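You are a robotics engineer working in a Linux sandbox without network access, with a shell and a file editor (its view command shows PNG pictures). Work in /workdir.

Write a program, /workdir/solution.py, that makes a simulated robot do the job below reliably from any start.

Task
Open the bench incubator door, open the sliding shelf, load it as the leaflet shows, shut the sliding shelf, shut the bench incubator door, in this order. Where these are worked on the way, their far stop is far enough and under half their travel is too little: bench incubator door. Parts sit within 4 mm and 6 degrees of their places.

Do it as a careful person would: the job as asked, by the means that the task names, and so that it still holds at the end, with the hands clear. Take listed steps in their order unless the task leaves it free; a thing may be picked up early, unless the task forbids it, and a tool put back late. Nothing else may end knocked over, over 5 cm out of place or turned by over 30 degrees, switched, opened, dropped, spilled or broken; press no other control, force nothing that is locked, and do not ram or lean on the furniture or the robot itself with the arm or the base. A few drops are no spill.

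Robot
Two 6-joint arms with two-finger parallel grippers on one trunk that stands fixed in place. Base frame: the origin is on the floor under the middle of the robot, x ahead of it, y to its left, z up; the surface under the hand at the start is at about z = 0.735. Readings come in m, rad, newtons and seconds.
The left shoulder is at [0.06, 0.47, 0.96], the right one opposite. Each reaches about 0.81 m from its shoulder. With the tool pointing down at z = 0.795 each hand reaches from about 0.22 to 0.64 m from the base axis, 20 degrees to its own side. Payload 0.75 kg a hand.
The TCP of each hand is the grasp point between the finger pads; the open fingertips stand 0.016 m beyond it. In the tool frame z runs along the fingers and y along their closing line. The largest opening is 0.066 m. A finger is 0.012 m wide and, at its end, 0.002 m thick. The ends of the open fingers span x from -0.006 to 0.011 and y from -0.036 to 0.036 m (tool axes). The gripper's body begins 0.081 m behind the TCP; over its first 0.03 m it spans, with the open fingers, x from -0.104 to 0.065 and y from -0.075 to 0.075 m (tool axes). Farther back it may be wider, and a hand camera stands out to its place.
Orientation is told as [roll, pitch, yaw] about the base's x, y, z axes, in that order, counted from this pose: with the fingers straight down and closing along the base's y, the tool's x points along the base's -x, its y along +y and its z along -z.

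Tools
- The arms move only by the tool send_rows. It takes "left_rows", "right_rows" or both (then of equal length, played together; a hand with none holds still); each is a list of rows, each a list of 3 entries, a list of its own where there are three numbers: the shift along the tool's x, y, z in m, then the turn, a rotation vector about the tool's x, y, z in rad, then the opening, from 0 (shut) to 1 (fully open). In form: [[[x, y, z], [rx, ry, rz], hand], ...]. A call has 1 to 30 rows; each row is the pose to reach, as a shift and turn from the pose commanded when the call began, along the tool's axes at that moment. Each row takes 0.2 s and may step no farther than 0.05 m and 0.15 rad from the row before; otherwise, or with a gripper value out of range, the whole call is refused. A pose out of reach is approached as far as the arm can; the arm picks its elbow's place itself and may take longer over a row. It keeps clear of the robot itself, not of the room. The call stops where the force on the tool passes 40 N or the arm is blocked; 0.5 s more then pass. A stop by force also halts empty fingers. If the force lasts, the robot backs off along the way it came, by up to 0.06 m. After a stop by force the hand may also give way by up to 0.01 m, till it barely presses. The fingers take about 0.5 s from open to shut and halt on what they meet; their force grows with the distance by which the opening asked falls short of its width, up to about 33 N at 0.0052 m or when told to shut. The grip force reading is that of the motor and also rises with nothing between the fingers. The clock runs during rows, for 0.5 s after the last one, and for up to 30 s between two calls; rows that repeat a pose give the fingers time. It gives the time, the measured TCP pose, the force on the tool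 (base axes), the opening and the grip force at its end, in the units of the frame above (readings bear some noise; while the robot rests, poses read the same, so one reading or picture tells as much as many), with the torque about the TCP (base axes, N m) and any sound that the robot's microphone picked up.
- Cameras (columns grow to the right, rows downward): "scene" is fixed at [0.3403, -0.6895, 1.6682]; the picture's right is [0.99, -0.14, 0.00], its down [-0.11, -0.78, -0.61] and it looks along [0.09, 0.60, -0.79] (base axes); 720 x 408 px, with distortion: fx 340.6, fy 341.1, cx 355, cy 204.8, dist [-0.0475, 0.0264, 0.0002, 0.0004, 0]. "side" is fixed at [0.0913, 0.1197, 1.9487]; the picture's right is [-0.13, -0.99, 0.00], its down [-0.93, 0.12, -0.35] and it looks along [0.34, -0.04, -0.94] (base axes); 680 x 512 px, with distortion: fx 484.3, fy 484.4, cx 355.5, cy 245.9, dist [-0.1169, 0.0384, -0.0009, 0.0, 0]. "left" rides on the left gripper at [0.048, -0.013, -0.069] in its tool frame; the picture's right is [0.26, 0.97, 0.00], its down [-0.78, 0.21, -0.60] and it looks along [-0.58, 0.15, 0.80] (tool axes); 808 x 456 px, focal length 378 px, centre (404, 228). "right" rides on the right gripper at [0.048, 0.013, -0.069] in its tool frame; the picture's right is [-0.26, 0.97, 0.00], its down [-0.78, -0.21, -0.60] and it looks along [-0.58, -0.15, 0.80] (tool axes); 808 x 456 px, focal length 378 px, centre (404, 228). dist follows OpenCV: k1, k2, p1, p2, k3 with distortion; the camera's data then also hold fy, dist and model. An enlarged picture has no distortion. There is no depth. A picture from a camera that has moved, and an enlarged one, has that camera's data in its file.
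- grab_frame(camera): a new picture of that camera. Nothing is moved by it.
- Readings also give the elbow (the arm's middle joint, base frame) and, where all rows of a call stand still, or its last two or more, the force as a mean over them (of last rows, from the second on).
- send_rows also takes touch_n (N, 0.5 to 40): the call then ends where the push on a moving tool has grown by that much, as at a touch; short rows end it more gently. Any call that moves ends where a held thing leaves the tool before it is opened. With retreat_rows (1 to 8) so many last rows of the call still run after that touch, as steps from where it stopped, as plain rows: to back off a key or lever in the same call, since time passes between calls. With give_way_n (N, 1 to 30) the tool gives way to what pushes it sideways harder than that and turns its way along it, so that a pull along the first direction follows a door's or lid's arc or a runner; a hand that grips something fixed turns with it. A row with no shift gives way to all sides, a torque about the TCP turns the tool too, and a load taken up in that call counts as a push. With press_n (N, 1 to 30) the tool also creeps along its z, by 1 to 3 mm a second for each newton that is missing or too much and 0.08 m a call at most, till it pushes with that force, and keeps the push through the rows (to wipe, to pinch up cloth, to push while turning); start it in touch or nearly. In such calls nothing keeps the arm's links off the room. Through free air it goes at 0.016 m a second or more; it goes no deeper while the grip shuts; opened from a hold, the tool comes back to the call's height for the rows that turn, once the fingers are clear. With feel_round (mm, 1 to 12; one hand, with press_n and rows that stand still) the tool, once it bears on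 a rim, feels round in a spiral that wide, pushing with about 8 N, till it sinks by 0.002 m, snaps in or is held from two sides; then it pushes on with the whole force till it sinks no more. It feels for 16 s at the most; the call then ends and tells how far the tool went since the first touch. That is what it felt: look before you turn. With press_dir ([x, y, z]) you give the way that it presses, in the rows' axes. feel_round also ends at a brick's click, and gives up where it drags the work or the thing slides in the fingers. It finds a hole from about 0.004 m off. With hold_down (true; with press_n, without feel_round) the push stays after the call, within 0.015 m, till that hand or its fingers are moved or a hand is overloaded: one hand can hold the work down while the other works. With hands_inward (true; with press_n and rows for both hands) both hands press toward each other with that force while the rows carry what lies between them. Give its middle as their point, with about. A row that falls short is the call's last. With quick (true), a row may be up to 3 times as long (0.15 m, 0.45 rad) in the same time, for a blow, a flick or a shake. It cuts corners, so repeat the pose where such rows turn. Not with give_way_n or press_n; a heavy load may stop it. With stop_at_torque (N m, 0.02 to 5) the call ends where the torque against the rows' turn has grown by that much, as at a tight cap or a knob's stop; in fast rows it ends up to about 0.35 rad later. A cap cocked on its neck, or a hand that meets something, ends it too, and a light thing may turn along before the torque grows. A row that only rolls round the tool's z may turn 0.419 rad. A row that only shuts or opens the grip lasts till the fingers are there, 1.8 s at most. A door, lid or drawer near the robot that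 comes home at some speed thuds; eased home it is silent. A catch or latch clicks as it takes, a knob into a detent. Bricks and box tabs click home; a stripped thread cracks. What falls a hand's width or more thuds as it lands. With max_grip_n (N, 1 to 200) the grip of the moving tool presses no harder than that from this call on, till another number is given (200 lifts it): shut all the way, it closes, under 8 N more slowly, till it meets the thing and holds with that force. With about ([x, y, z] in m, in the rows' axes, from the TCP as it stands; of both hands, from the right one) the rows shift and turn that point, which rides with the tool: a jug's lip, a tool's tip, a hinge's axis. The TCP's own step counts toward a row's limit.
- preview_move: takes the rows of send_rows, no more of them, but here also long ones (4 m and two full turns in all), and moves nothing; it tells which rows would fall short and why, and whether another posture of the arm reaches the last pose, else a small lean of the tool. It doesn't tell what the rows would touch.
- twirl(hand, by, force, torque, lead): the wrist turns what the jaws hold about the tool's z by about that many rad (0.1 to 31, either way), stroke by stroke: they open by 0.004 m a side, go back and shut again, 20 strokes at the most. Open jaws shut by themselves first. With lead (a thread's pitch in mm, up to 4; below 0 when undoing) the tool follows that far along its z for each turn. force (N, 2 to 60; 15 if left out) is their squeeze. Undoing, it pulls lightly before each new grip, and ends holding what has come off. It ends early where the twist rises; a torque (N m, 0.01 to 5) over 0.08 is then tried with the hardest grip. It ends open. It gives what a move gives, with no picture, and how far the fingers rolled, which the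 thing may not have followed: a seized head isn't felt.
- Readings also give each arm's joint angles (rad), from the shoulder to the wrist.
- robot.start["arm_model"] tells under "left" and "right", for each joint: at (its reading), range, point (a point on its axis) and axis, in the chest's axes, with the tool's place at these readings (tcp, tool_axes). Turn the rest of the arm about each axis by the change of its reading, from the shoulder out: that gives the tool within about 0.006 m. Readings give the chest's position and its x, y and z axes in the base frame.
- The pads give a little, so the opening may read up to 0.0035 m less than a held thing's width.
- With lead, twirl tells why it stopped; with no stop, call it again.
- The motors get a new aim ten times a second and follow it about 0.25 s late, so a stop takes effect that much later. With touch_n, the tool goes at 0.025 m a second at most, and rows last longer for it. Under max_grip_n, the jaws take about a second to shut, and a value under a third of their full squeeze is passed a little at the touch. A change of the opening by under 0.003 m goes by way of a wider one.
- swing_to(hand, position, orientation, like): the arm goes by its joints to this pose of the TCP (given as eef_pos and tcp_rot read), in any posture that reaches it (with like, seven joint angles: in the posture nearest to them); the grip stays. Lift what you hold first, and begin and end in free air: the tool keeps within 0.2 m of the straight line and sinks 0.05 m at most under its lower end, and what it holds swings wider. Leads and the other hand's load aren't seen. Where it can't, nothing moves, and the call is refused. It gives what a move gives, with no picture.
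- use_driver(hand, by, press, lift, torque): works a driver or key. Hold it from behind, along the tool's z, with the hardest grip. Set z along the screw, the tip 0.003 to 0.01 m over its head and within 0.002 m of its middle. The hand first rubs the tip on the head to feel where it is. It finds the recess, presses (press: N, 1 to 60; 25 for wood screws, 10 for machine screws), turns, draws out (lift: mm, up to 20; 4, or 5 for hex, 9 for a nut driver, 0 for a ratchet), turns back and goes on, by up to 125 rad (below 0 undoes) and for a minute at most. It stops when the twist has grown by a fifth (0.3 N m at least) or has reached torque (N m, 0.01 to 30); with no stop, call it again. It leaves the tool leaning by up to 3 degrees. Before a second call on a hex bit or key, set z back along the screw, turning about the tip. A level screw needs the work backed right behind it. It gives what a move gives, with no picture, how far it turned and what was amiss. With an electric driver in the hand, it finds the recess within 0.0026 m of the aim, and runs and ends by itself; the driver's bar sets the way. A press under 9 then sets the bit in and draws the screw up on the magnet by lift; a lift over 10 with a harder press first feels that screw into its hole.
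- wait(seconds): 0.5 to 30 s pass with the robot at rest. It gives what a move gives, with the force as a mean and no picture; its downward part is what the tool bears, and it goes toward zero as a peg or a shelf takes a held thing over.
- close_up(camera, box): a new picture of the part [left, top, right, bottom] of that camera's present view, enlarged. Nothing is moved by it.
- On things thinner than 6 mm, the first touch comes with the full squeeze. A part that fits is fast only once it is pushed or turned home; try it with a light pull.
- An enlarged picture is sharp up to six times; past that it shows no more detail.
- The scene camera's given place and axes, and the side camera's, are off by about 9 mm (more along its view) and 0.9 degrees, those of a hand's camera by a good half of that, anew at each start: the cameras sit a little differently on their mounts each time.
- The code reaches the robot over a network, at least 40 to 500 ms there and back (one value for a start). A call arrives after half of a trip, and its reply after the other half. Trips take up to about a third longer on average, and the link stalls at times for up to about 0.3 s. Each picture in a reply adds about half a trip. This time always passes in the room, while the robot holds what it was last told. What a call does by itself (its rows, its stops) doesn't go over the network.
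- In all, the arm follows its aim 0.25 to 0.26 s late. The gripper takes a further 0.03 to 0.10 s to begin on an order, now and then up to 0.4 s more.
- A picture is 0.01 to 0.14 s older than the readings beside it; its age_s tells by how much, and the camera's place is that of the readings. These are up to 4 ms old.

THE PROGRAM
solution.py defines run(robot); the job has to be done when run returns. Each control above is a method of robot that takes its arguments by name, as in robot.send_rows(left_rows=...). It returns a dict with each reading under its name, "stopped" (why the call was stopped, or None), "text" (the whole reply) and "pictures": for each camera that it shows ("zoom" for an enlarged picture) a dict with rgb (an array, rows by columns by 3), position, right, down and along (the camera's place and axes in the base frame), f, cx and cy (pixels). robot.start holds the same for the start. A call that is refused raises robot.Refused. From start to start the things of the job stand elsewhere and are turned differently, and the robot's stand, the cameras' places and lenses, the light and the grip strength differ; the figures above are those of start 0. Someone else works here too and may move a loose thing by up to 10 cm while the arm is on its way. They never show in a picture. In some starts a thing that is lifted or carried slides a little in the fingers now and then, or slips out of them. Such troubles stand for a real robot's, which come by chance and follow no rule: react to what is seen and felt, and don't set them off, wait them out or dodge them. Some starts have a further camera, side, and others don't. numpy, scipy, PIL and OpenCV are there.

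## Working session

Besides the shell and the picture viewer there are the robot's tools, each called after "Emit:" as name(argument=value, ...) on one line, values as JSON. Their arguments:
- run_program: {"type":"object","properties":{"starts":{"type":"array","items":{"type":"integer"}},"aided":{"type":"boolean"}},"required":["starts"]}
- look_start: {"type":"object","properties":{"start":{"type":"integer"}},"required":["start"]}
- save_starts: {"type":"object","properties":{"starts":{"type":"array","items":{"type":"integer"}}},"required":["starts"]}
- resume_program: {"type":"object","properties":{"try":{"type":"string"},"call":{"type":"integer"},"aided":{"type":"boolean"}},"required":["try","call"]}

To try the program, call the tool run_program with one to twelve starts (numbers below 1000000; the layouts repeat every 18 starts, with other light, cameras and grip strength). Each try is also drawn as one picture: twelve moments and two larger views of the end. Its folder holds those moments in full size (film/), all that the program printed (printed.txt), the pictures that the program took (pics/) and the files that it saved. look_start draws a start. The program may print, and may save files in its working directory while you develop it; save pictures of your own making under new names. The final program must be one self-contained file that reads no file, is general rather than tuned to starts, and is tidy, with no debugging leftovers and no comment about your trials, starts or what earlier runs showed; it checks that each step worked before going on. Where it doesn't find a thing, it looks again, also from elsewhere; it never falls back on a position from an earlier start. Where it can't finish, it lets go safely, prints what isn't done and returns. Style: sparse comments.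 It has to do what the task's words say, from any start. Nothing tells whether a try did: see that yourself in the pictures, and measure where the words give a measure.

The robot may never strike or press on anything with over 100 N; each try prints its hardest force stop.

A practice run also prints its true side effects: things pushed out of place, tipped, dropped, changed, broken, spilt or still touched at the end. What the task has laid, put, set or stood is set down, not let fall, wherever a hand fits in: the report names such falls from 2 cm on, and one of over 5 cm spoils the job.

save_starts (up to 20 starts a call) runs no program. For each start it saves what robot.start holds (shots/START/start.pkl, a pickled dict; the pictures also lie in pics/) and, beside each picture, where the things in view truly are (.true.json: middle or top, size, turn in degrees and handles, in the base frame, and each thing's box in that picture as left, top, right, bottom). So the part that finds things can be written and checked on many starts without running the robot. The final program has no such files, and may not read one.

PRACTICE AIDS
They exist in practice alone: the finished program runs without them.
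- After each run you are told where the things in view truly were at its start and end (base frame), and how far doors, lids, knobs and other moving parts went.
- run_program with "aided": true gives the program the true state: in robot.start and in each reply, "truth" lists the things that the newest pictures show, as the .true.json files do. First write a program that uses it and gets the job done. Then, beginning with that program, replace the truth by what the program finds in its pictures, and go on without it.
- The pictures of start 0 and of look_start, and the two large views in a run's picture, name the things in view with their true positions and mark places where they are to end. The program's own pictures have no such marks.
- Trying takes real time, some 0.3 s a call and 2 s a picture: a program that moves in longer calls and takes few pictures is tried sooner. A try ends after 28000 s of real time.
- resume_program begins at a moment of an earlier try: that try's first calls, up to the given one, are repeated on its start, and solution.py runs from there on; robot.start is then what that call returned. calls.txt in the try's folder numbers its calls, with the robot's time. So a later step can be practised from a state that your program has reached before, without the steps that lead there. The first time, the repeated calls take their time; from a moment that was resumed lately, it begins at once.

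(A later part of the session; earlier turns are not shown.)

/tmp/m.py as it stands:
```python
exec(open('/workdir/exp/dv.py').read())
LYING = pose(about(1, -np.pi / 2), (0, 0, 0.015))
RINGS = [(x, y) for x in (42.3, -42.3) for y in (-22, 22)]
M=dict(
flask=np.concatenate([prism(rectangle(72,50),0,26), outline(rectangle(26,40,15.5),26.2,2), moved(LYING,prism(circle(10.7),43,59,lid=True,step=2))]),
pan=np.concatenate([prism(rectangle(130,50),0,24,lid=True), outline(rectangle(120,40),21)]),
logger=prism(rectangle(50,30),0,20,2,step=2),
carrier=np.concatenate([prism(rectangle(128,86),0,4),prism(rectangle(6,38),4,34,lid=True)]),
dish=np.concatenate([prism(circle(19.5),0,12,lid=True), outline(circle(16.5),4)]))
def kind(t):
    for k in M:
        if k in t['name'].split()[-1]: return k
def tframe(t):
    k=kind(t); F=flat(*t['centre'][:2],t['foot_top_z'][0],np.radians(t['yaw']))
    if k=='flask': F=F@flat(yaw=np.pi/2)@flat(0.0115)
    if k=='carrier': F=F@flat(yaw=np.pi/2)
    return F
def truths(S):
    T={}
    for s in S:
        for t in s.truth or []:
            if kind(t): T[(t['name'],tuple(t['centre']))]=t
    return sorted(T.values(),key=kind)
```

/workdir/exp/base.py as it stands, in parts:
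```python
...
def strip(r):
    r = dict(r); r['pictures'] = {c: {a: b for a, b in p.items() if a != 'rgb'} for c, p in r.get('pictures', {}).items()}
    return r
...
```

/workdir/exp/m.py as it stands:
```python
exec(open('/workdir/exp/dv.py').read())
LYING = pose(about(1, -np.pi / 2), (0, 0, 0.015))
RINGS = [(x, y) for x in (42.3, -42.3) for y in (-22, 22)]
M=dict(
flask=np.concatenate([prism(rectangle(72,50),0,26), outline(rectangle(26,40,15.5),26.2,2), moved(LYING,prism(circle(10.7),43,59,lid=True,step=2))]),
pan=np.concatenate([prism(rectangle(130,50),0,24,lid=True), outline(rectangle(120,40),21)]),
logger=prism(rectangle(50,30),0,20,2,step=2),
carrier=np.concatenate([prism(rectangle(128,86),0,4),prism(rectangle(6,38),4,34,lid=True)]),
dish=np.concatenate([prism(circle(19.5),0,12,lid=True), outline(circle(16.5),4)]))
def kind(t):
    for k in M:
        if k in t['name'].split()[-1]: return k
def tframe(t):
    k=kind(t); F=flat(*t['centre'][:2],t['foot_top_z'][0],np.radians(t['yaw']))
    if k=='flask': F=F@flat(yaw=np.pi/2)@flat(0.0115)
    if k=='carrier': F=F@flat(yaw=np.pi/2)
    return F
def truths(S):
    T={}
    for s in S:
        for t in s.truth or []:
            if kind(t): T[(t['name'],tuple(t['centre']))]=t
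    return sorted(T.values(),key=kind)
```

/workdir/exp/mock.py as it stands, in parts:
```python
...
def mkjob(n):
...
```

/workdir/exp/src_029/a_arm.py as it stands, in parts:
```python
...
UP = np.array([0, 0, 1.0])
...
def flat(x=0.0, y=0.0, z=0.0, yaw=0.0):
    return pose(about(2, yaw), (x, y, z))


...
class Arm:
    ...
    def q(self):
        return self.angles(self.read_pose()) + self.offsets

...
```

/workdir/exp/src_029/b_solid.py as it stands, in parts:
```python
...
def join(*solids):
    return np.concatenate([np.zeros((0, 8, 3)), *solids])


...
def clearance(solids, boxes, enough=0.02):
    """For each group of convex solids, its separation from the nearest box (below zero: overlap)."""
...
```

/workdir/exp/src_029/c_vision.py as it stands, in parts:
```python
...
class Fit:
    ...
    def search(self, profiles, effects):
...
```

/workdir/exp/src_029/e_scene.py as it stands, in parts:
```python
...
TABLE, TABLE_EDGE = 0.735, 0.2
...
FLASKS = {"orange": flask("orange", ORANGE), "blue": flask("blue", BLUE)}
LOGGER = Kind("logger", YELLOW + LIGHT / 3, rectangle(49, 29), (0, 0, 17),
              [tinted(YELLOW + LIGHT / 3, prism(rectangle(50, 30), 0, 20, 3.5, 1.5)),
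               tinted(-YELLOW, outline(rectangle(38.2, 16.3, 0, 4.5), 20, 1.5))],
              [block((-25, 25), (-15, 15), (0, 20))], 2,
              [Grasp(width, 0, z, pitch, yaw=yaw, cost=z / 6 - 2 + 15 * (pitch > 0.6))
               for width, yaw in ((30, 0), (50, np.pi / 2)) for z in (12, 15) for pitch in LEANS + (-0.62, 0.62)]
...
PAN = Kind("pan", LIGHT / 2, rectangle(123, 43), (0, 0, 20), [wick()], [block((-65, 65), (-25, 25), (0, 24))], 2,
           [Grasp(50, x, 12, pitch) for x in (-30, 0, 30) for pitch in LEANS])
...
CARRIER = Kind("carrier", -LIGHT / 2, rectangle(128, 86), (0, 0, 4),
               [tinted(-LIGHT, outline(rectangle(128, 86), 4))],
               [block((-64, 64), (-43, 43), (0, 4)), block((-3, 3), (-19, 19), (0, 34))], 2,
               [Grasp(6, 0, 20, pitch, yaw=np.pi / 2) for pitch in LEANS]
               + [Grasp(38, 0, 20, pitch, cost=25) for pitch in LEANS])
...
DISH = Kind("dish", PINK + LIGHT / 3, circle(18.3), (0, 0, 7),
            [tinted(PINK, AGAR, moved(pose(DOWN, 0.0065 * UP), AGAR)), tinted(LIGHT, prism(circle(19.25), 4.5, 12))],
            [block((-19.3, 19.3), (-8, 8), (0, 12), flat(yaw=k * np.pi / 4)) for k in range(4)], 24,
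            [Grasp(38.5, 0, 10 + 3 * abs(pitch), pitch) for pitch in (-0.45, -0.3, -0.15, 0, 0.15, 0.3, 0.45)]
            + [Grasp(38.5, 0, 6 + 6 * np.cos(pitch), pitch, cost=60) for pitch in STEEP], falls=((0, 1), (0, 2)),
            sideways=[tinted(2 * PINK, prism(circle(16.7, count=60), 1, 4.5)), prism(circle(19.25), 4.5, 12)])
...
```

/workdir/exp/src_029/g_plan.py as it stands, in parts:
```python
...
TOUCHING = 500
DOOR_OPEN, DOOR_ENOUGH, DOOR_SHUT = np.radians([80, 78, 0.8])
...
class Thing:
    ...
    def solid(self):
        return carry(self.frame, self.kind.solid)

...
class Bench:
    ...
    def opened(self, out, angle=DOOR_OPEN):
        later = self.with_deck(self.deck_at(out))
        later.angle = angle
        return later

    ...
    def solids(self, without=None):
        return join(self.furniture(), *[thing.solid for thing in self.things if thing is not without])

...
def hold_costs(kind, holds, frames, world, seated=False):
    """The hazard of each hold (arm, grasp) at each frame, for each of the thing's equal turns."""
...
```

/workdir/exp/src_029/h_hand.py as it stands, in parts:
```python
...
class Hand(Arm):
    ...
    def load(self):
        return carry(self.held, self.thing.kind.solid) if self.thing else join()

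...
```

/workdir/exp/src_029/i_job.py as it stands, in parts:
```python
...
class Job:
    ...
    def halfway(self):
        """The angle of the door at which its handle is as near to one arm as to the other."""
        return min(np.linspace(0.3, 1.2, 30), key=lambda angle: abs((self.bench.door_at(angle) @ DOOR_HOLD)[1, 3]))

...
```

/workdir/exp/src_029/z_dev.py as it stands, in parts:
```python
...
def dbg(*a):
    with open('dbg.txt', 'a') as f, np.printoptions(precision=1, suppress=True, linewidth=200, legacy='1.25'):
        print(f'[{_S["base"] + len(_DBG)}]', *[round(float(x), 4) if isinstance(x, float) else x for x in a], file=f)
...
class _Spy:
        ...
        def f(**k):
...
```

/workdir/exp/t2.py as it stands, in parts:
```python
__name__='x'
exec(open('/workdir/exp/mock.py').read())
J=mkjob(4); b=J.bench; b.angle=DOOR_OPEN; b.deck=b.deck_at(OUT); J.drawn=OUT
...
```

```bash
cd /workdir && cat > exp/cov.py <<'E'
# coverage: where can a loose upright thing not be gripped
import sys
__name__='x'
exec(open('/workdir/exp/mock.py').read())
J=mkjob(int(sys.argv[1])); b=J.bench; b.things=[t for t in b.things if t.kind.raised]
xs=np.r_[0.205:0.3:0.01,0.31:0.62:0.03]; ys=np.arange(-0.55,0.2,0.05)
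for k in (PAN,CARRIER,LOGGER,DISH,FLASKS['blue']):
    if len(sys.argv)>2 and k.name.split()[-1] not in sys.argv[2:]: continue
    yaws=np.arange(0,2*np.pi/len(k.turns)-.01,np.pi/8)
    F=np.array([[[flat(x,y,TABLE,a) for a in yaws] for y in ys] for x in xs]); f=F.reshape(-1,4,4)
    sol=k.solid@np.swapaxes(f[:,None,:3,:3],2,3)+f[:,None,None,:3,3]
    poss=clearance(sol+.002*UP,b.solids())>0; bad=poss.copy(); holds=list(itertools.product(J.hands,k.grasps)); first=None
    for way in ((.195,DOOR_OPEN),(0.055, DOOR_OPEN), (0.055, J.halfway()), (0.025, 0.3)):
        if bad.any(): bad[bad]=hold_costs(k,holds,f[bad],b.opened(*way).solids()).min((0,2))>TOUCHING
        if first is None: first=bad.copy()
    print(k.name,'  y from',ys[0],'to',round(ys[-1],2),' | as opened')
    for x,r,p,r0 in zip(xs,bad.reshape(F.shape[:3]),poss.reshape(F.shape[:3]),first.reshape(F.shape[:3])):
        s=lambda r:''.join('  #' if not q.any() else '  .' if not a.any() else f'{a.sum():3d}' for a,q in zip(r,p))
        print(f'{x:.3f}',s(r),' |',s(r0))
E
export OMP_NUM_THREADS=1; time (python3 exp/cov.py 8 pan carrier logger > /tmp/c1 & python3 exp/cov.py 8 dish flask > /tmp/c2; wait); cat /tmp/c1 /tmp/c2
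```

```text
pan   y from -0.55 to 0.15  | as opened
0.205   #  #  #  #  #  #  #  #  #  #  #  #  #  #  #  |   #  #  #  #  #  #  #  #  #  #  #  #  #  #  #
0.215   1  1  1  1  1  1  1  1  1  1  1  1  1  1  1  |   1  1  1  1  1  1  1  1  1  1  1  1  1  1  1
0.225   1  1  1  1  1  1  1  1  1  1  1  1  1  1  1  |   1  1  1  1  1  1  1  1  1  1  1  1  1  1  1
0.235   1  1  1  1  1  1  1  1  1  1  1  1  1  1  .  |   1  1  1  1  1  2  2  2  2  2  2  3  2  1  .
0.245   1  1  1  1  1  1  1  1  1  1  1  1  1  1  #  |   1  1  1  1  1  2  2  2  2  3  2  2  2  1  #
0.255   1  1  1  1  1  1  1  1  1  1  1  1  1  1  .  |   1  1  1  1  1  1  1  5  7  8  3  1  2  1  1
0.265   .  .  .  .  .  .  .  .  .  .  .  .  .  .  .  |   .  .  .  .  .  .  .  4  6  7  .  1  1  .  .
0.275   .  .  .  .  .  .  .  .  .  .  .  .  .  .  .  |   .  .  .  .  .  .  .  4  6  7  .  1  .  .  .
0.285   .  .  .  .  .  .  .  .  .  .  .  .  .  .  1  |   .  .  .  .  .  .  .  4  6  6  2  .  .  .  1
0.295   .  .  .  .  .  .  .  .  .  .  .  .  .  .  1  |   .  .  .  .  .  .  .  4  5  7  4  1  1  2  1
0.310   .  .  .  .  .  .  .  .  .  .  .  .  .  .  1  |   .  .  .  .  .  .  .  4  5  7  6  3  3  3  1
0.340   .  .  .  .  .  .  .  .  .  .  .  .  .  .  1  |   .  .  .  .  .  .  .  4  5  8  6  4  4  2  1
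0.370   .  .  .  .  .  .  .  .  .  .  .  .  .  .  1  |   .  .  .  .  .  .  .  3  5  8  7  6  5  5  1
0.400   .  .  .  .  .  .  .  .  .  .  .  .  .  .  1  |   .  .  .  .  .  .  .  2  6  8  7  8  8  6  1
0.430   .  .  .  .  .  .  .  .  1  2  1  1  1  1  1  |   .  .  .  .  .  .  .  2  6  8  8  8  8  7  1
0.460   .  .  .  .  .  .  .  .  2  3  3  3  3  2  #  |   .  .  .  .  .  .  .  2  2  3  3  3  3  3  #
0.490   .  .  .  .  .  .  .  .  #  #  #  #  #  #  #  |   .  .  .  .  .  .  .  2  #  #  #  #  #  #  #
0.520   .  .  .  .  .  .  .  1  #  #  #  #  #  #  #  |   .  .  .  .  .  .  .  2  #  #  #  #  #  #  #
0.550   .  .  .  .  .  .  .  1  #  #  #  #  #  #  #  |   .  .  .  .  .  .  .  1  #  #  #  #  #  #  #
0.580   .  .  .  .  .  .  .  1  #  #  #  #  #  #  #  |   .  .  .  .  .  .  .  1  #  #  #  #  #  #  #
0.610   .  .  .  .  .  1  2  1  #  #  #  #  #  #  #  |   .  .  .  .  .  1  2  1  #  #  #  #  #  #  #
carrier   y from -0.55 to 0.15  | as opened
0.205   #  #  #  #  #  #  #  #  #  #  #  #  #  #  #  |   #  #  #  #  #  #  #  #  #  #  #  #  #  #  #
0.215   #  #  #  #  #  #  #  #  #  #  #  #  #  #  #  |   #  #  #  #  #  #  #  #  #  #  #  #  #  #  #
0.225   #  #  #  #  #  #  #  #  #  #  #  #  #  #  #  |   #  #  #  #  #  #  #  #  #  #  #  #  #  #  #
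0.235   .  .  .  .  .  .  .  .  .  .  .  .  .  .  #  |   .  .  .  .  .  .  .  1  1  1  .  .  .  .  #
0.245   .  .  .  .  .  .  .  .  .  .  .  .  .  .  #  |   .  .  .  .  .  .  .  1  1  1  .  .  .  .  #
0.255   .  .  .  .  .  .  .  .  .  .  .  .  .  .  #  |   .  .  .  .  .  .  .  3  4  4  .  .  .  .  #
0.265   .  .  .  .  .  .  .  .  .  .  .  .  .  .  #  |   .  .  .  .  .  .  .  2  5  6  .  .  .  .  #
0.275   .  .  .  .  .  .  .  .  .  .  .  .  .  .  #  |   .  .  .  .  .  .  .  2  5  8  .  .  .  .  #
0.285   .  .  .  .  .  .  .  .  .  .  .  .  .  .  #  |   .  .  .  .  .  .  .  2  5  6  .  .  .  .  #
0.295   .  .  .  .  .  .  .  .  .  .  .  .  .  .  #  |   .  .  .  .  .  .  .  .  4  6  .  .  .  .  #
0.310   .  .  .  .  .  .  .  .  .  .  .  .  .  .  #  |   .  .  .  .  .  .  .  .  4  8  3  .  .  .  #
0.340   .  .  .  .  .  .  .  .  .  .  .  .  .  .  #  |   .  .  .  .  .  .  .  .  5  8  6  4  2  4  #
0.370   .  .  .  .  .  .  .  .  .  .  .  .  .  .  #  |   .  .  .  .  .  .  .  .  8  8  8  8  8  8  #
0.400   .  .  .  .  .  .  .  .  .  .  .  .  .  .  #  |   .  .  .  .  .  .  .  .  8  8  8  8  8  8  #
0.430   .  .  .  .  .  .  .  .  .  .  .  .  .  .  #  |   .  .  .  .  .  .  .  .  8  8  8  8  8  8  #
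0.460   .  .  .  .  .  .  .  .  .  .  .  .  .  .  #  |   .  .  .  .  .  .  .  .  1  1  1  1  1  1  #
0.490   .  .  .  .  .  .  .  #  #  #  #  #  #  #  #  |   .  .  .  .  .  .  .  #  #  #  #  #  #  #  #
0.520   .  .  .  .  .  .  .  #  #  #  #  #  #  #  #  |   .  .  .  .  .  .  .  #  #  #  #  #  #  #  #
0.550   .  .  .  .  .  .  .  #  #  #  #  #  #  #  #  |   .  .  .  .  .  .  .  #  #  #  #  #  #  #  #
0.580   .  .  .  .  .  .  .  #  #  #  #  #  #  #  #  |   .  .  .  .  .  .  .  #  #  #  #  #  #  #  #
0.610   .  .  .  .  .  .  .  #  #  #  #  #  #  #  #  |   .  .  .  .  .  .  .  #  #  #  #  #  #  #  #
logger   y from -0.55 to 0.15  | as opened
0.205   .  .  .  .  .  .  .  .  .  .  .  .  .  .  .  |   .  .  .  .  .  .  .  1  1  1  1  .  .  .  .
0.215   .  .  .  .  .  .  .  .  .  .  .  .  .  .  .  |   .  .  .  .  .  .  .  4  8  6  4  .  .  .  .
0.225   .  .  .  .  .  .  .  .  .  .  .  .  .  .  .  |   .  .  .  .  .  .  .  4  8  6  4  .  .  .  .
0.235   .  .  .  .  .  .  .  .  .  .  .  .  .  .  1  |   .  .  .  .  .  .  .  2  6  6  .  .  .  .  1
0.245   .  .  .  .  .  .  .  .  .  .  .  .  .  .  .  |   .  .  .  .  .  .  .  4  6  8  .  .  .  .  .
0.255   .  .  .  .  .  .  .  .  .  .  .  .  .  .  2  |   .  .  .  .  .  .  .  4  6  8  .  .  .  .  2
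0.265   .  .  .  .  .  .  .  .  .  .  .  .  .  .  .  |   .  .  .  .  .  .  .  2  4  6  .  .  .  .  .
0.275   .  .  .  .  .  .  .  .  .  .  .  .  .  .  .  |   .  .  .  .  .  .  .  2  4  8  .  .  .  .  .
0.285   .  .  .  .  .  .  .  .  .  .  .  .  .  .  .  |   .  .  .  .  .  .  .  .  4  6  1  .  .  .  .
0.295   .  .  .  .  .  .  .  .  .  .  .  .  .  .  .  |   .  .  .  .  .  .  .  .  3  8  .  .  .  .  .
0.310   .  .  .  .  .  .  .  .  .  .  .  .  .  .  .  |   .  .  .  .  .  .  .  .  3  6  4  .  .  .  1
0.340   .  .  .  .  .  .  .  .  .  .  .  .  .  .  .  |   .  .  .  .  .  .  .  .  4  8  4  2  2  .  1
0.370   .  .  .  .  .  .  .  .  .  .  .  .  .  .  .  |   .  .  .  .  .  .  .  .  5  8  6  6  6  4  2
0.400   .  .  .  .  .  .  .  .  .  .  .  .  .  .  .  |   .  .  .  .  .  .  .  .  8  8  8  8  8  6  2
0.430   .  .  .  .  .  .  .  .  .  .  .  .  .  .  .  |   .  .  .  .  .  .  .  .  8  8  8  8  8  8  2
0.460   .  .  .  .  .  .  .  .  .  2  2  2  1  2  3  |   .  .  .  .  .  .  .  .  8  8  8  8  8  8  4
0.490   .  .  .  .  .  .  .  .  .  1  .  1  .  .  1  |   .  .  .  .  .  .  .  .  1  1  1  1  1  1  1
0.520   .  .  .  .  .  .  .  .  #  #  #  #  #  #  #  |   .  .  .  .  .  .  .  .  #  #  #  #  #  #  #
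0.550   .  .  .  .  .  .  .  .  #  #  #  #  #  #  #  |   .  .  .  .  .  .  .  .  #  #  #  #  #  #  #
0.580   .  .  .  .  .  .  .  2  #  #  #  #  #  #  #  |   .  .  .  .  .  .  .  2  #  #  #  #  #  #  #
0.610   .  .  .  .  .  .  .  4  #  #  #  #  #  #  #  |   .  .  .  .  .  .  .  4  #  #  #  #  #  #  #
dish   y from -0.55 to 0.15  | as opened
0.205   .  .  .  .  .  .  .  .  .  .  .  .  .  .  .  |   .  .  .  .  .  .  .  .  1  1  .  .  .  .  .
0.215   .  .  .  .  .  .  .  .  .  .  .  .  .  .  .  |   .  .  .  .  .  .  .  .  1  .  .  .  .  .  .
0.225   .  .  .  .  .  .  .  .  .  .  .  .  .  .  .  |   .  .  .  .  .  .  .  .  .  .  .  .  .  .  .
0.235   .  .  .  .  .  .  .  .  .  .  .  .  .  .  .  |   .  .  .  .  .  .  .  .  .  .  .  .  .  .  .
0.245   .  .  .  .  .  .  .  .  .  .  .  .  .  .  .  |   .  .  .  .  .  .  .  .  .  .  .  .  .  .  .
0.255   .  .  .  .  .  .  .  .  .  .  .  .  .  .  .  |   .  .  .  .  .  .  .  .  .  1  .  .  .  .  .
0.265   .  .  .  .  .  .  .  .  .  .  .  .  .  .  .  |   .  .  .  .  .  .  .  .  .  .  .  .  .  .  .
0.275   .  .  .  .  .  .  .  .  .  .  .  .  .  .  .  |   .  .  .  .  .  .  .  .  .  .  .  .  .  .  .
0.285   .  .  .  .  .  .  .  .  .  .  .  .  .  .  .  |   .  .  .  .  .  .  .  .  .  1  .  .  .  .  .
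0.295   .  .  .  .  .  .  .  .  .  .  .  .  .  .  .  |   .  .  .  .  .  .  .  .  .  .  .  .  .  .  .
0.310   .  .  .  .  .  .  .  .  .  .  .  .  .  .  .  |   .  .  .  .  .  .  .  .  .  .  .  .  .  .  .
0.340   .  .  .  .  .  .  .  .  .  .  .  .  .  .  .  |   .  .  .  .  .  .  .  .  .  1  .  .  .  .  .
0.370   .  .  .  .  .  .  .  .  .  .  .  .  .  .  .  |   .  .  .  .  .  .  .  .  .  1  1  .  .  .  .
0.400   .  .  .  .  .  .  .  .  .  .  .  .  .  .  .  |   .  .  .  .  .  .  .  .  1  1  1  1  1  1  .
0.430   .  .  .  .  .  .  .  .  .  .  .  .  .  .  .  |   .  .  .  .  .  .  .  .  1  1  1  1  1  1  .
0.460   .  .  .  .  .  .  .  .  .  .  .  .  .  .  .  |   .  .  .  .  .  .  .  .  1  1  1  1  1  1  1
0.490   .  .  .  .  .  .  .  .  .  1  .  .  .  .  1  |   .  .  .  .  .  .  .  .  1  1  1  1  1  1  1
0.520   .  .  .  .  .  .  .  .  #  #  #  #  #  #  #  |   .  .  .  .  .  .  .  .  #  #  #  #  #  #  #
0.550   .  .  .  .  .  .  .  .  #  #  #  #  #  #  #  |   .  .  .  .  .  .  .  .  #  #  #  #  #  #  #
0.580   .  .  .  .  .  .  .  .  #  #  #  #  #  #  #  |   .  .  .  .  .  .  .  .  #  #  #  #  #  #  #
0.610   .  .  .  .  .  .  .  .  #  #  #  #  #  #  #  |   .  .  .  .  .  .  .  .  #  #  #  #  #  #  #
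blue flask   y from -0.55 to 0.15  | as opened
0.205   #  #  #  #  #  #  #  #  #  #  #  #  #  #  #  |   #  #  #  #  #  #  #  #  #  #  #  #  #  #  #
0.215   1  1  1  1  1  1  1  1  1  1  1  1  1  1  1  |   1  1  1  1  1  1  2  2  1  1  1  1  1  1  1
0.225   2  2  2  2  2  2  2  2  2  2  2  2  2  2  2  |   2  2  2  2  2  2  4  5  6  5  6  3  3  3  2
0.235   1  1  1  1  1  1  1  1  1  1  1  1  1  1  .  |   1  1  1  1  1  2  4  5  8  7  5  4  1  1  1
0.245   .  .  .  .  .  .  .  .  .  .  .  .  .  .  1  |   .  .  .  .  .  .  .  7 11 10  3  .  .  .  1
0.255   .  .  .  .  .  .  .  .  .  .  .  .  .  .  1  |   .  .  .  .  .  .  .  7 12 12  2  .  1  .  1
0.265   .  .  .  .  .  .  .  .  .  .  .  .  .  .  .  |   .  .  .  .  .  .  .  7 10 11  1  .  1  .  .
0.275   .  .  .  .  .  .  .  .  .  .  .  .  .  .  .  |   .  .  .  .  .  .  .  5  9 10  1  .  1  .  1
0.285   .  .  .  .  .  .  .  .  .  .  .  .  .  .  .  |   .  .  .  .  .  .  .  5  9 10  2  .  .  1  1
0.295   .  .  .  .  .  .  .  .  .  .  .  .  .  .  .  |   .  .  .  .  .  .  .  5  7 10  6  1  .  2  1
0.310   .  .  .  .  .  .  .  .  .  .  .  .  .  .  .  |   .  .  .  .  .  .  .  4  7  9  9  3  2  .  1
0.340   .  .  .  .  .  .  .  .  .  .  .  .  .  .  .  |   .  .  .  .  .  .  .  3  9 12 11  6  5  3  1
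0.370   .  .  .  .  .  .  .  .  .  .  .  .  .  .  .  |   .  .  .  .  .  .  .  3  9 14 12 12 11  7  1
0.400   .  .  .  .  .  .  .  .  .  .  .  .  .  .  .  |   .  .  .  .  .  .  .  2 11 15 15 14 14 13  1
0.430   .  .  .  .  .  .  .  .  1  1  2  .  .  1  1  |   .  .  .  .  .  .  .  4 11 16 16 16 16 15  2
0.460   .  .  .  .  .  .  .  .  2  5  7  5  5  4  .  |   .  .  .  .  .  .  .  3  8 13 13 13 13 12  1
0.490   .  .  .  .  .  .  .  .  #  #  #  #  #  #  #  |   .  .  .  .  .  .  .  2  #  #  #  #  #  #  #
0.520   .  .  .  .  .  .  .  .  #  #  #  #  #  #  #  |   .  .  .  .  .  .  .  2  #  #  #  #  #  #  #
0.550   .  .  .  .  .  .  .  1  #  #  #  #  #  #  #  |   .  .  .  .  .  .  .  2  #  #  #  #  #  #  #
0.580   .  .  .  .  .  .  .  2  #  #  #  #  #  #  #  |   .  .  .  .  .  .  .  2  #  #  #  #  #  #  #
0.610   .  .  .  .  .  .  2  2  #  #  #  #  #  #  #  |   .  .  .  .  .  .  2  2  #  #  #  #  #  #  #
real	1m24.727s
user	1m44.744s
sys	0m7.259s
```

```bash
cd /workdir && cat > /tmp/a.py <<'E'
import pickle,numpy as np,glob,re,collections
np.set_printoptions(precision=1,suppress=True,linewidth=200)
D=collections.defaultdict(list)
for f in sorted(glob.glob('runs/02[3469]_start*/log.pkl')):
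    st,L=pickle.load(open(f,'rb'))
    for e in L[::-1]:
        T=e['reply'].get('truth') or []
        sh=[t for t in T if t['name']=='sliding shelf']; c=[t for t in T if t['name']=='dish carrier' and t['centre'][2]>.83]
        d=[t for t in T if t['name']=='small culture dish' and t['centre'][2]>.83]
        if sh and c and len(d)==4:
            y0=round(sh[0]['centre'][1]/.05)*.05; o=np.array([.6287-sh[0]['now'],y0,.823])
            D['carrier'].append((c[0]['centre']-o)*1e3)
            for t in d:
                r=(np.array(t['centre'])-c[0]['centre'])*1e3; D['dish',r[0]>0,r[1]>0].append(r)
            for t in T:
                if t['name'] in('wick pan','temperature logger','orange-capped flask','blue-capped flask') and t['centre'][2]>.82: D[t['name']].append((t['centre']-o)*1e3)
            break
for k,v in D.items(): v=np.array(v); print(k,len(v),v.mean(0),v.min(0),v.max(0))
E=collections.defaultdict(list)
for f in sorted(glob.glob('runs/02[69]_start*/dbg.txt')):
    for l in open(f):
        if 'STEP' in l: step=re.sub(r'.*STEP \d+ (loading part \d+ )?| t .*\n','',l)
        if 'CHECK' in l:
            m=re.search(r'err \[(.*)\] (\S+)',l); v=list(map(float,m[1].split()))+[float(m[2])]; E[step].append(v)
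            if np.hypot(*v[:2])>2.6 or v[3]>3.3:
                if '207' not in f: print(f,step,l.strip()[:170])
for k,v in E.items(): v=np.array(v); print(k,len(v),np.median(v,0),np.percentile(v,5,axis=0),np.percentile(v,95,axis=0))
E
python3 /tmp/a.py
```

```text
carrier 34 [-19.2  89.3  17. ] [-19.7  88.   17. ] [-17.7  90.   17. ]
('dish', np.True_, np.False_) 34 [ 41.  -21.7  -5. ] [ 40. -23.  -5.] [ 42. -21.  -5.]
('dish', np.False_, np.True_) 34 [-41.3  21.8  -5. ] [-42.  20.  -5.] [-40.  23.  -5.]
('dish', np.True_, np.True_) 34 [41.1 21.7 -5. ] [40. 21. -5.] [42. 22. -5.]
('dish', np.False_, np.False_) 34 [-41.5 -21.4  -5. ] [-42. -22.  -5.] [-40. -20.  -5.]
orange-capped flask 102 [-32.2 -12.2  39. ] [-33.6 -13.   13. ] [-30.7 -11.   65. ]
blue-capped flask 100 [-32.2 -98.4  39. ] [-32.7 -99.   13. ] [-25.6 -95.   65. ]
wick pan 34 [ 63.  -51.6  12. ] [ 62.3 -53.   12. ] [ 64.3 -51.   12. ]
temperature logger 34 [73.4 89.4 10. ] [72.3 88.  10. ] [74.4 90.  10. ]
runs/026_start20/dbg.txt loading one carrier [419]     CHECK [0.8, -1.5, 0.5] 0.2deg tilt0 seat [1.0, 0.6, -0.0] 0.1deg tilt0 err [-0.1 -1.7  0.5] 4.4518 False
runs/026_start34/dbg.txt loading one carrier [342]     CHECK [0.9, -2.7, 1.3] 0.4deg tilt0 seat [0.2, -1.3, 0.0] 0.3deg tilt0 err [ 0.7 -1.   1.3] 3.9065 False
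runs/026_start41/dbg.txt loading one dish [613]     CHECK [0.7, -2.0, 0.5] 0.0deg tilt0 seat [-0.5, 0.8, -0.0] 0.0deg tilt0 err [ 1.2 -2.8  0.5] 1.3989 False
runs/026_start41/dbg.txt loading one dish [617]     CHECK [0.5, -2.2, 0.6] 0.0deg tilt0 seat [-0.8, 0.8, -0.0] 0.0deg tilt0 err [ 1.3 -3.   0.6] 0.8405 False
runs/029_start203/dbg.txt checking the dishes [814]     CHECK [0.8, -1.8, -0.3] 0.0deg tilt0 seat [-0.5, 0.6, -0.0] 0.0deg tilt0 err [ 1.2 -2.4 -0.3] -0.1285 False
runs/029_start204/dbg.txt (dish) [422]     CHECK [-0.2, -1.8, -0.6] 0.0deg tilt0 seat [2.5, -1.0, 0.0] 0.0deg tilt0 err [-2.7 -0.8 -0.6] -0.189 False
runs/029_start204/dbg.txt checking the dishes [811]     CHECK [0.0, -1.9, 0.6] 0.0deg tilt0 seat [2.7, -1.0, -0.0] 0.0deg tilt0 err [-2.7 -0.9  0.6] 0.9748 False
runs/029_start210/dbg.txt (carrier) [366]     CHECK [0.1, -1.9, 1.5] 0.1deg tilt0 seat [0.8, -1.7, 0.0] 0.1deg tilt0 err [-0.6  0.1  1.5] 3.6541 False
runs/029_start213/dbg.txt (blue flask) [735]     CHECK [-0.4, -1.6, 2.3] 0.1deg tilt0 seat [1.1, -3.0, 0.0] 1.0deg tilt0 err [-1.4  1.6  2.6] 3.3281 False
loading one pan 10 [0.7 0.2 0.8 1.6] [-0.5 -0.2  0.4  1.2] [1.2 1.4 1.4 2.7]
loading one logger 10 [-0.6  0.1  0.8  1.3] [-1.3 -0.6 -0.7 -0.2] [0.5 1.1 1.8 2.1]
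loading one carrier 10 [-0.2  0.3  0.1  2.1] [-1.2 -1.4 -0.3  1.1] [0.9 0.9 1.3 4.2]
loading one dish 42 [ 0.1 -0.3  0.3  0.6] [-1.2 -2.  -0.5 -0.4] [1.3 0.6 0.9 1.4]
loading one orange flask 30 [ 0.3 -0.3  0.6  0.8] [-1.3 -1.  -0.4  0.2] [0.9 1.1 1.6 1.9]
loading one blue flask 30 [-0.2 -0.1  0.4  0.8] [-1.3 -0.6 -0.4  0.1] [1.  1.2 1.8 2.4]
checking the dishes 94 [-0.8 -0.2  0.2  0.5] [-4.2 -2.1 -0.4 -0.2] [1.1 1.1 1.1 1.4]
(pan) 11 [0.6 0.7 1.2 2.3] [-0.2  0.2 -0.   1.1] [1.4 1.9 1.8 2.8]
(logger) 11 [-0.6  0.4  0.   0.4] [-1.5 -0.7 -1.1 -1. ] [0.2 1.4 1.4 2.5]
(carrier) 11 [-0.8  0.4  0.8  1.9] [-1.7 -1.  -0.4  1.2] [1.  1.1 1.5 3.4]
(dish) 44 [-0.3 -0.4  0.3  0.5] [-1.9 -2.1 -0.5 -0.1] [1.  0.5 1.2 1.5]
(orange flask) 33 [-0.4  0.   0.7  1. ] [-1.1 -0.8  0.3  0.6] [0.7 0.8 1.8 2.1]
(blue flask) 33 [-0.3  0.   0.7  0.9] [-1.2 -0.3 -0.5 -0. ] [0.9 1.4 1.6 2.1]
```

```bash
cd /workdir && ./lg 029_start207 | sed -n '/STEP 4 /,/STEP 5 /p;/STEP 9 /,/STEP 10 /p' | grep -v 'reach\| fit \|aim' | cut -c1-170; ./lg 029_start211 | sed -n '/STEP 4 /,/STEP 5 /p;/STEP 9 /,/STEP 10 /p' | grep -v 'reach\| fit \|aim' | cut -c1-170;  ./lg 029_start202 | sed -n '/STEP 4 /,/STEP 5 /p;/STEP 6 /,/STEP 7 /p' | grep -v 'reach\| fit \|aim' | cut -c1-170; ./lg 029_start207 | grep ' shelf [234] ' | awk '{print $1,$NF}' | uniq -f1 | tr '\n' ' '
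```

```text
[152] ==== STEP 4 opening the shelf t 374.8 cpu 58
[159] shelf 0.193 0.1933 [7.7 -14.7 -6.7]
[160] shelf 0.198 0.194 [13. -13.1 -10.4]
[161] shelf 0.202 0.195 [17.7 -16.1 -10.4]
[172] shelf 3 0.4 1485 [0.1 0.5 -0.6] [-0.1 0.5 -0.6] [79.6, 0.1948]
[173] ==== STEP 5 loading part 1 (pan) t 429.3 cpu 59
[411] ==== STEP 9 loading part 5 (dish) t 926.8 cpu 90
[411] MOVE dish right 102 (38.5, 0, 10, 0.0, 0, 0.0, 0.0) [381.3 -192.5] (([235., 25.]), 0.0)
[422] gripped dish 0.0377 0.0385
[424] load dish 0.43 86 [0.2 -0. 0.3 -0. -3.6 0.] 0.0377 [0.2, -1.6, 0.2] 0.0deg tilt0
[431] load dish 0.51 86 [-0. 0. -0. 0. -1.6 -0.] 0.0377 [0.2, -0.5, -0.7] 0.0deg tilt0
[433] down -0.0801
[436] MOVE dish left 59 (38.5, 0, 11, -0.45, 0, 0.0, 0.0) [235.5 28.] None
[447] gripped dish 0.0375 0.0385
[449] load dish 0.71 88 [0.6 0. 1.9 -0.1 -15.5 0.] 0.0375 [0.4, -1.1, 0.2] 0.0deg tilt0
[454] load dish 0.66 88 [-0.1 -0. 0. -0.1 0.3 -0.] 0.0375 [1.3, -0.7, -1.0] 0.0deg tilt0
[456] load dish 0.6 88 [-0. -0. 0. -0.1 0.3 -0.] 0.0375 [2.3, -0.2, -1.3] 0.0deg tilt0
[457] !!!! RETRY the hand has no room to set the dish down as it is held
[460] load dish 0.59 88 [-0.1 -0. 0. -0.1 0.3 -0.] 0.0375 [1.2, -0.8, -0.5] 0.0deg tilt1
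[465] load dish 0.51 88 [-0.2 -0. 0. -0.1 0.2 -0.] 0.0375 [0.9, 0.2, -0.6] 0.0deg tilt0
[467] down 0.0735
[481] shelf 3 0.38 1464 [-0. 0.1 -0.4] [0.2 0.6 -0.4] [79.4, 0.1921]
[481] MOVE dish left 60 (38.5, 0, 11, -0.45, 0, 0.0, 0.0) [297.1 123.4] None
[492] gripped dish 0.0375 0.0385
[494] load dish 0.49 88 [0.3 -0. 0.4 -0.1 -2.8 -0.] 0.0375 [1.2, 0.2, 0.3] 0.0deg tilt0
[499] load dish 0.65 88 [-0.1 -0. -0. -0.1 2.3 -0.] 0.0375 [1.5, -1.0, -0.7] 0.0deg tilt0
[501] load dish 0.64 88 [-0. -0. 0. -0.1 0.7 -0.] 0.0375 [1.5, -0.2, -1.0] 0.0deg tilt0
[502] !!!! RETRY the hand has no room to set the dish down as it is held
[505] load dish 0.61 88 [-0. 0. -0. -0. -0.6 -0.] 0.0375 [2.0, -0.7, -0.6] 0.0deg tilt1
[510] load dish 0.49 88 [-0.2 0. 0. -0.1 0.1 -0.] 0.0375 [1.8, -0.2, -0.3] 0.0deg tilt1
[512] down 0.0252
[525] shelf 3 0.41 1590 [0.1 0.1 -0.4] [0.1 0.7 -0.4] [79.4, 0.1919]
[525] MOVE dish left 58 (38.5, 0, 11, -0.45, 0, 0.0, 0.0) [297.8 122.4] None
[535] gripped dish 0.0374 0.0385
[537] load dish 0.52 88 [0.3 -0. 0.4 -0.1 2.4 -0.] 0.0374 [1.7, 0.4, -0.3] 0.0deg tilt0
[542] load dish 0.67 89 [-0.1 -0. 0. -0.1 4. -0.] 0.0374 [1.8, -0.9, -1.1] 0.0deg tilt0
[544] load dish 0.61 88 [-0. -0. 0. -0.1 0.3 -0.] 0.0374 [1.3, -0.3, -0.6] 0.0deg tilt0
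[551] load dish 0.64 88 [-0. -0. 0. -0.1 -2.9 -0.] 0.0374 [1.7, -0.6, -0.8] 0.0deg tilt1
[551] highest [-0.4 -0.2 -1.] 0.0835
[560] shelf 2 0.4 368 [-0.2 -0. -1.] [-0.3 0.7 -1.] [79.4, 0.1918]
[560] check 0.78 200 [-0.1 -0.2 -0. -8.2 -11.8 -0.]
[560] CHECK [0.8, 0.1, 0.2] 0.0deg tilt0 seat [1.3, 0.3, -0.0] 0.0deg tilt0 err [-0.5 -0.2 0.2] 0.4192 False
[561] ==== STEP 10 loading part 6 (dish) t 1264.8 cpu 119
[180] ==== STEP 4 opening the shelf t 412.8 cpu 69
[187] shelf 0.193 0.1915 [14.1 -21.8 -12.2]
[188] shelf 0.198 0.1953 [13.2 -21.3 -12.2]
[189] shelf 0.202 0.196 [17.5 -24.9 -14.5]
[202] shelf 3 0.45 1623 [-0.2 -1.2 -2.] [-0.5 -1.2 -2.] [79.6, 0.1958]
[203] ==== STEP 5 loading part 1 (pan) t 472.2 cpu 69
[438] ==== STEP 9 loading part 5 (dish) t 925.4 cpu 105
[438] MOVE dish left 46 (38.5, 0, 11, -0.45, 0, 0.0, 0.0) [276.2 551.1] None
[444] gripped dish 0.0375 0.0385
[446] load dish 0.45 87 [0.1 0. 0.2 0. 4.2 0.] 0.0375 [-3.2, -1.7, 0.8] 0.0deg tilt0
[450] load dish 0.67 87 [0.1 -0. -0.2 -0. -1.9 -0.] 0.0375 [0.3, -2.0, -1.6] 0.0deg tilt1
[452] load dish 0.65 87 [0. -0. -0. -0. -1.1 -0.] 0.0375 [0.5, -1.7, -1.8] 0.0deg tilt0
[456] !!!! RETRY the hand has no room to set the dish down as it is held
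[459] load dish 0.61 87 [0. 0. -0. 0. 0.2 0.] 0.0375 [1.3, -1.7, -1.5] 0.0deg tilt1
[465] load dish 0.6 87 [-0.1 -0. -0. -0. -0.9 -0.] 0.0375 [0.9, -1.5, -0.8] 0.0deg tilt0
[467] down -0.7896
[480] shelf 3 0.43 1395 [0.3 -0.1 -1.7] [-0.9 -1.3 -1.7] [79.6, 0.1946]
[480] MOVE dish left 47 (38.5, 0, 11, -0.45, 0, 0.0, 0.0) [315.2 123.5] None
[489] gripped dish 0.0372 0.0385
[491] load dish 0.46 89 [0.9 -0.1 -0.6 -0. 9.3 0.] 0.0372 [-0.6, -2.0, -0.6] 0.0deg tilt0
[496] load dish 0.66 90 [-0.2 -0. -0.5 -0. -5.7 0.] 0.0373 [1.2, -2.1, -0.7] 0.0deg tilt1
[498] load dish 0.63 90 [-0. -0. -0. -0. -1.3 0.] 0.0373 [0.2, -1.0, -1.4] 0.0deg tilt0
[508] load dish 0.62 90 [0. -0. -0. 0. -0.1 0.] 0.0373 [0.6, -1.9, -1.1] 0.0deg tilt0
[508] highest [0.1 0.3 -1.2] -0.0137
[517] shelf 2 0.45 592 [0.5 0. -1.] [-0.6 -1.3 -1.] [79.5, 0.1944]
[517] check 0.66 196 [-0.5 -1.3 0.7 -0.8 13.2 -0.]
[517] CHECK [-0.0, -1.9, 0.5] 0.0deg tilt0 seat [0.9, -1.5, -0.0] 0.0deg tilt0 err [-0.9 -0.4 0.5] 0.9123 False
[518] ==== STEP 10 loading part 6 (dish) t 1099.6 cpu 117
[157] ==== STEP 4 opening the shelf t 356.9 cpu 61
[165] shelf 0.193 0.1909 [14.2 -20.8 -11.9]
[166] shelf 0.198 0.1953 [14.1 -19.9 -14.2]
[167] shelf 0.202 0.196 [19.4 -23.6 -14.5]
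[178] shelf 3 0.37 1486 [-0.1 0.4 -0.] [-0.4 0.4 -0.] [79.6, 0.1957]
[179] ==== STEP 5 loading part 1 (pan) t 407.6 cpu 62
[242] ==== STEP 6 loading part 2 (logger) t 521.8 cpu 67
[242] MOVE logger right 97 (50, 0, 15, 0.25, 0, 1.6, 0.0) [331.3 -396.2] (([265., -25.]), 0.0)
[251] gripped logger 0.049 0.05
[253] load logger 0.7 156 [-0.5 -0.1 0.8 0.1 -2.1 -0.5] 0.049 [0.1, -0.7, 0.2] -0.3deg tilt0
[259] load logger 0.69 155 [0. -0. 0.3 0. -0.3 -0.1] 0.049 [0.8, -0.1, 0.2] 0.5deg tilt0
[261] down 0.3823
[264] MOVE logger left 58 (50, 0, 15, -0.75, 0, 1.6, 0.0) [265.8 -24.1] None
[274] gripped logger 0.0487 0.05
[276] load logger 0.45 124 [0.6 -0. 1.6 -0.1 16.7 0.] 0.0487 [0.4, 0.9, 1.0] 0.3deg tilt0
[281] load logger 0.69 125 [-0.3 -0.4 0. -1.3 -5.4 0.8] 0.0487 [-1.2, -1.3, 1.6] 0.2deg tilt1
[283] load logger 0.58 125 [-0.1 -0. 0. -0.1 0.5 0.1] 0.0487 [-1.0, -1.0, 1.7] 0.0deg tilt1
[286] load logger 0.55 125 [0. -0. -0. -0.1 0.7 0.] 0.0487 [-1.3, -1.1, 1.0] 0.1deg tilt1
[286] highest [1. -1.1 9.1] 0.0134
[288] load logger 0.46 125 [0.1 -0. 0.4 -0.2 -50.2 0.1] 0.0487 [-1.4, -0.9, 1.2] -0.3deg tilt5
[288] highest [2.7 -2.6 7.7] 1.0616
[290] load logger 0.54 125 [-0.2 -0. 0. -0.3 -3. 0.1] 0.0487 [-2.1, -1.4, 1.4] 0.3deg tilt2
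[293] !!!! RETRY the hand has no room to set the logger down as it is held
[296] load logger 0.64 125 [-0. -0. 0. -0.4 -0.2 0.1] 0.0487 [-1.7, -1.0, 1.0] 0.0deg tilt2
[300] load logger 0.49 125 [-0. -0. -0. -0.1 0.3 0.] 0.0487 [-1.7, -1.7, 1.8] 0.0deg tilt1
[303] down 1.7523
[317] shelf 3 0.35 1470 [2. -0. 0.1] [-0.5 0.3 0.1] [79.5, 0.1931]
[317] MOVE logger left 40 (50, 0, 15, -0.75, 0, 1.6, 0.0) [317.4 122.2] None
[327] gripped logger 0.0489 0.05
[329] load logger 0.58 126 [0.6 0.1 0.5 0.3 9.4 -0.1] 0.0489 [1.0, -0.6, 0.6] 0.7deg tilt0
[335] load logger 0.72 125 [-1.4 0.2 0. 3.1 -21.8 -1.7] 0.0489 [-0.5, -0.0, 0.7] 0.2deg tilt1
[338] load logger 0.55 126 [0.1 -0. 0.1 -0. 23.9 0.] 0.0489 [-0.6, -0.2, 0.8] -0.2deg tilt1
[342] load logger 0.54 126 [0. 0. 0. 0. 1.2 -0.] 0.0489 [-0.2, -0.0, 1.0] -0.4deg tilt0
[342] highest [1.7 -0.7 8.8] 0.0234
[344] load logger 0.49 128 [0.1 -0. 0.3 -0. -38.9 0.] 0.0489 [-0.5, -0.9, 1.6] 0.4deg tilt3
[344] highest [3.3 -2.4 8.] 0.797
[346] load logger 0.51 127 [-0.1 0. -0. -0. -2.1 0.] 0.0489 [-0.8, -0.3, 0.8] 0.1deg tilt1
[351] load logger 0.53 127 [0.1 -0. 0. -0. 1.5 0.] 0.0489 [-0.4, -0.3, 1.1] 0.1deg tilt0
[351] highest [-1.3 0.1 1.1] 0.0366
[363] shelf 2 0.4 425 [0.9 -0. 0.2] [-0.6 0.3 0.2] [79.5, 0.1922]
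[363] check 0.48 338 [-0. -0.3 0.3 19.7 -12.2 -8.9]
[363] CHECK [-0.2, -0.4, 1.0] -0.3deg tilt0 seat [1.4, -0.6, -0.0] 0.0deg tilt0 err [0.3 1.6 1.] 1.2834 False
[364] ==== STEP 7 loading part 3 (carrier) t 767.0 cpu 86
[172] 0.1948] [266] 0.1942] [343] 0.1936] [383] 0.1928] [410] 0.1923] [481] 0.1921] [525] 0.1919] [560] 0.1918] [619] 0.1915] [677] 0.1913] [715] 0.1912] [753] 0.1904] [820] 0.1885] [859] 0.1884] [946] 0.1883] [972] 0.1882] [1007] 0.1881] 
```

```bash
cd /workdir && cat > /tmp/a.py <<'E'
import pickle,numpy as np,glob,re,collections
np.set_printoptions(precision=1,suppress=True,linewidth=200)
E=collections.defaultdict(list); B=collections.defaultdict(list)
NOM={'pan':(64.2,-52.6),'logger':(74.5,89),'carrier':(-17.7,89),'orange flask':(-31.5,-12.7),'blue flask':(-31.5,-99)}
for f in sorted(glob.glob('runs/02[69]_start*/dbg.txt')):
    st,L=pickle.load(open(f.replace('dbg.txt','log.pkl'),'rb'))
    n=0; step=''; prev=''
    for l in open(f):
        if 'STEP' in l:
            if n: E[step].append(n)
            step=re.sub(r'.*STEP \d+ (loading (part \d+|one) )?| t .*\n|[()]','',l); n=0
        if ' aim ' in l and ' aim ' not in prev: n+=1; first=True
        if 'highest' in l and first:
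            first=False
            c=int(l[1:l.index(']')]); T=L[c-1]['reply'].get('truth') or []
            sh=[t for t in T if t['name']=='sliding shelf']
            if sh and step in NOM and n<=2:
                o=np.array([.6287-sh[0]['now'],round(sh[0]['centre'][1]/.05)*.05])
                P=[(np.array(t['centre'][:2])-o)*1e3-NOM[step] for t in sorted([t for t in T if 'size' in t and 'centre' in t and t['name'].split()[-1]==step.split()[-1]],key=lambda t:-t['centre'][2])]
                P=[p for p in P if np.hypot(*p)<10]
                v=list(map(float,re.findall(r'-?[\d.]+',l.split('highest')[1])))
                if P: B[step].append(np.r_[P[0],v[:2],v[2]+v[3]])
        prev=l
for k,v in E.items(): print(k,sorted(collections.Counter(v).items()))
for k,v in B.items():
    v=np.array(v); print(k,len(v),v.mean(0),v.std(0))
    if k in('logger','carrier','pan'): print(v[v[:,4]>4.5])
E
python3 /tmp/a.py
```

```text
pan [(1, 20), (2, 1)]
logger [(1, 18), (2, 2), (4, 1)]
carrier [(1, 21)]
dish [(1, 80), (2, 3), (3, 1)]
orange flask [(1, 61), (2, 2)]
blue flask [(1, 62), (2, 1)]
pan 22 [-1.2  1.1 -0.6  0.4  1.3] [0.6 0.7 0.6 0.6 1.3]
[[ 0.2 -0.4  0.7 -0.1  5.4]]
logger 23 [-1.1  0.6 -0.1 -0.1  1.8] [1.3 0.8 0.8 0.7 2.7]
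[[ 1.  -2.   1.3 -1.1  8. ]
 [ 2.   0.   1.6 -0.7  8.2]
 [ 1.8  1.   1.  -1.1  9.1]]
carrier 21 [-1.5  0.5 -0.2  0.2  1.9] [0.8 0.7 0.4 0.6 1. ]
[]
orange flask 65 [-1.1  1.  -0.2  0.6 25. ] [ 0.7  0.8  0.7  0.7 20.1]
blue flask 64 [-1.2  1.   0.4  0.7 25.4] [ 0.6  0.8  0.6  0.6 20.6]
```

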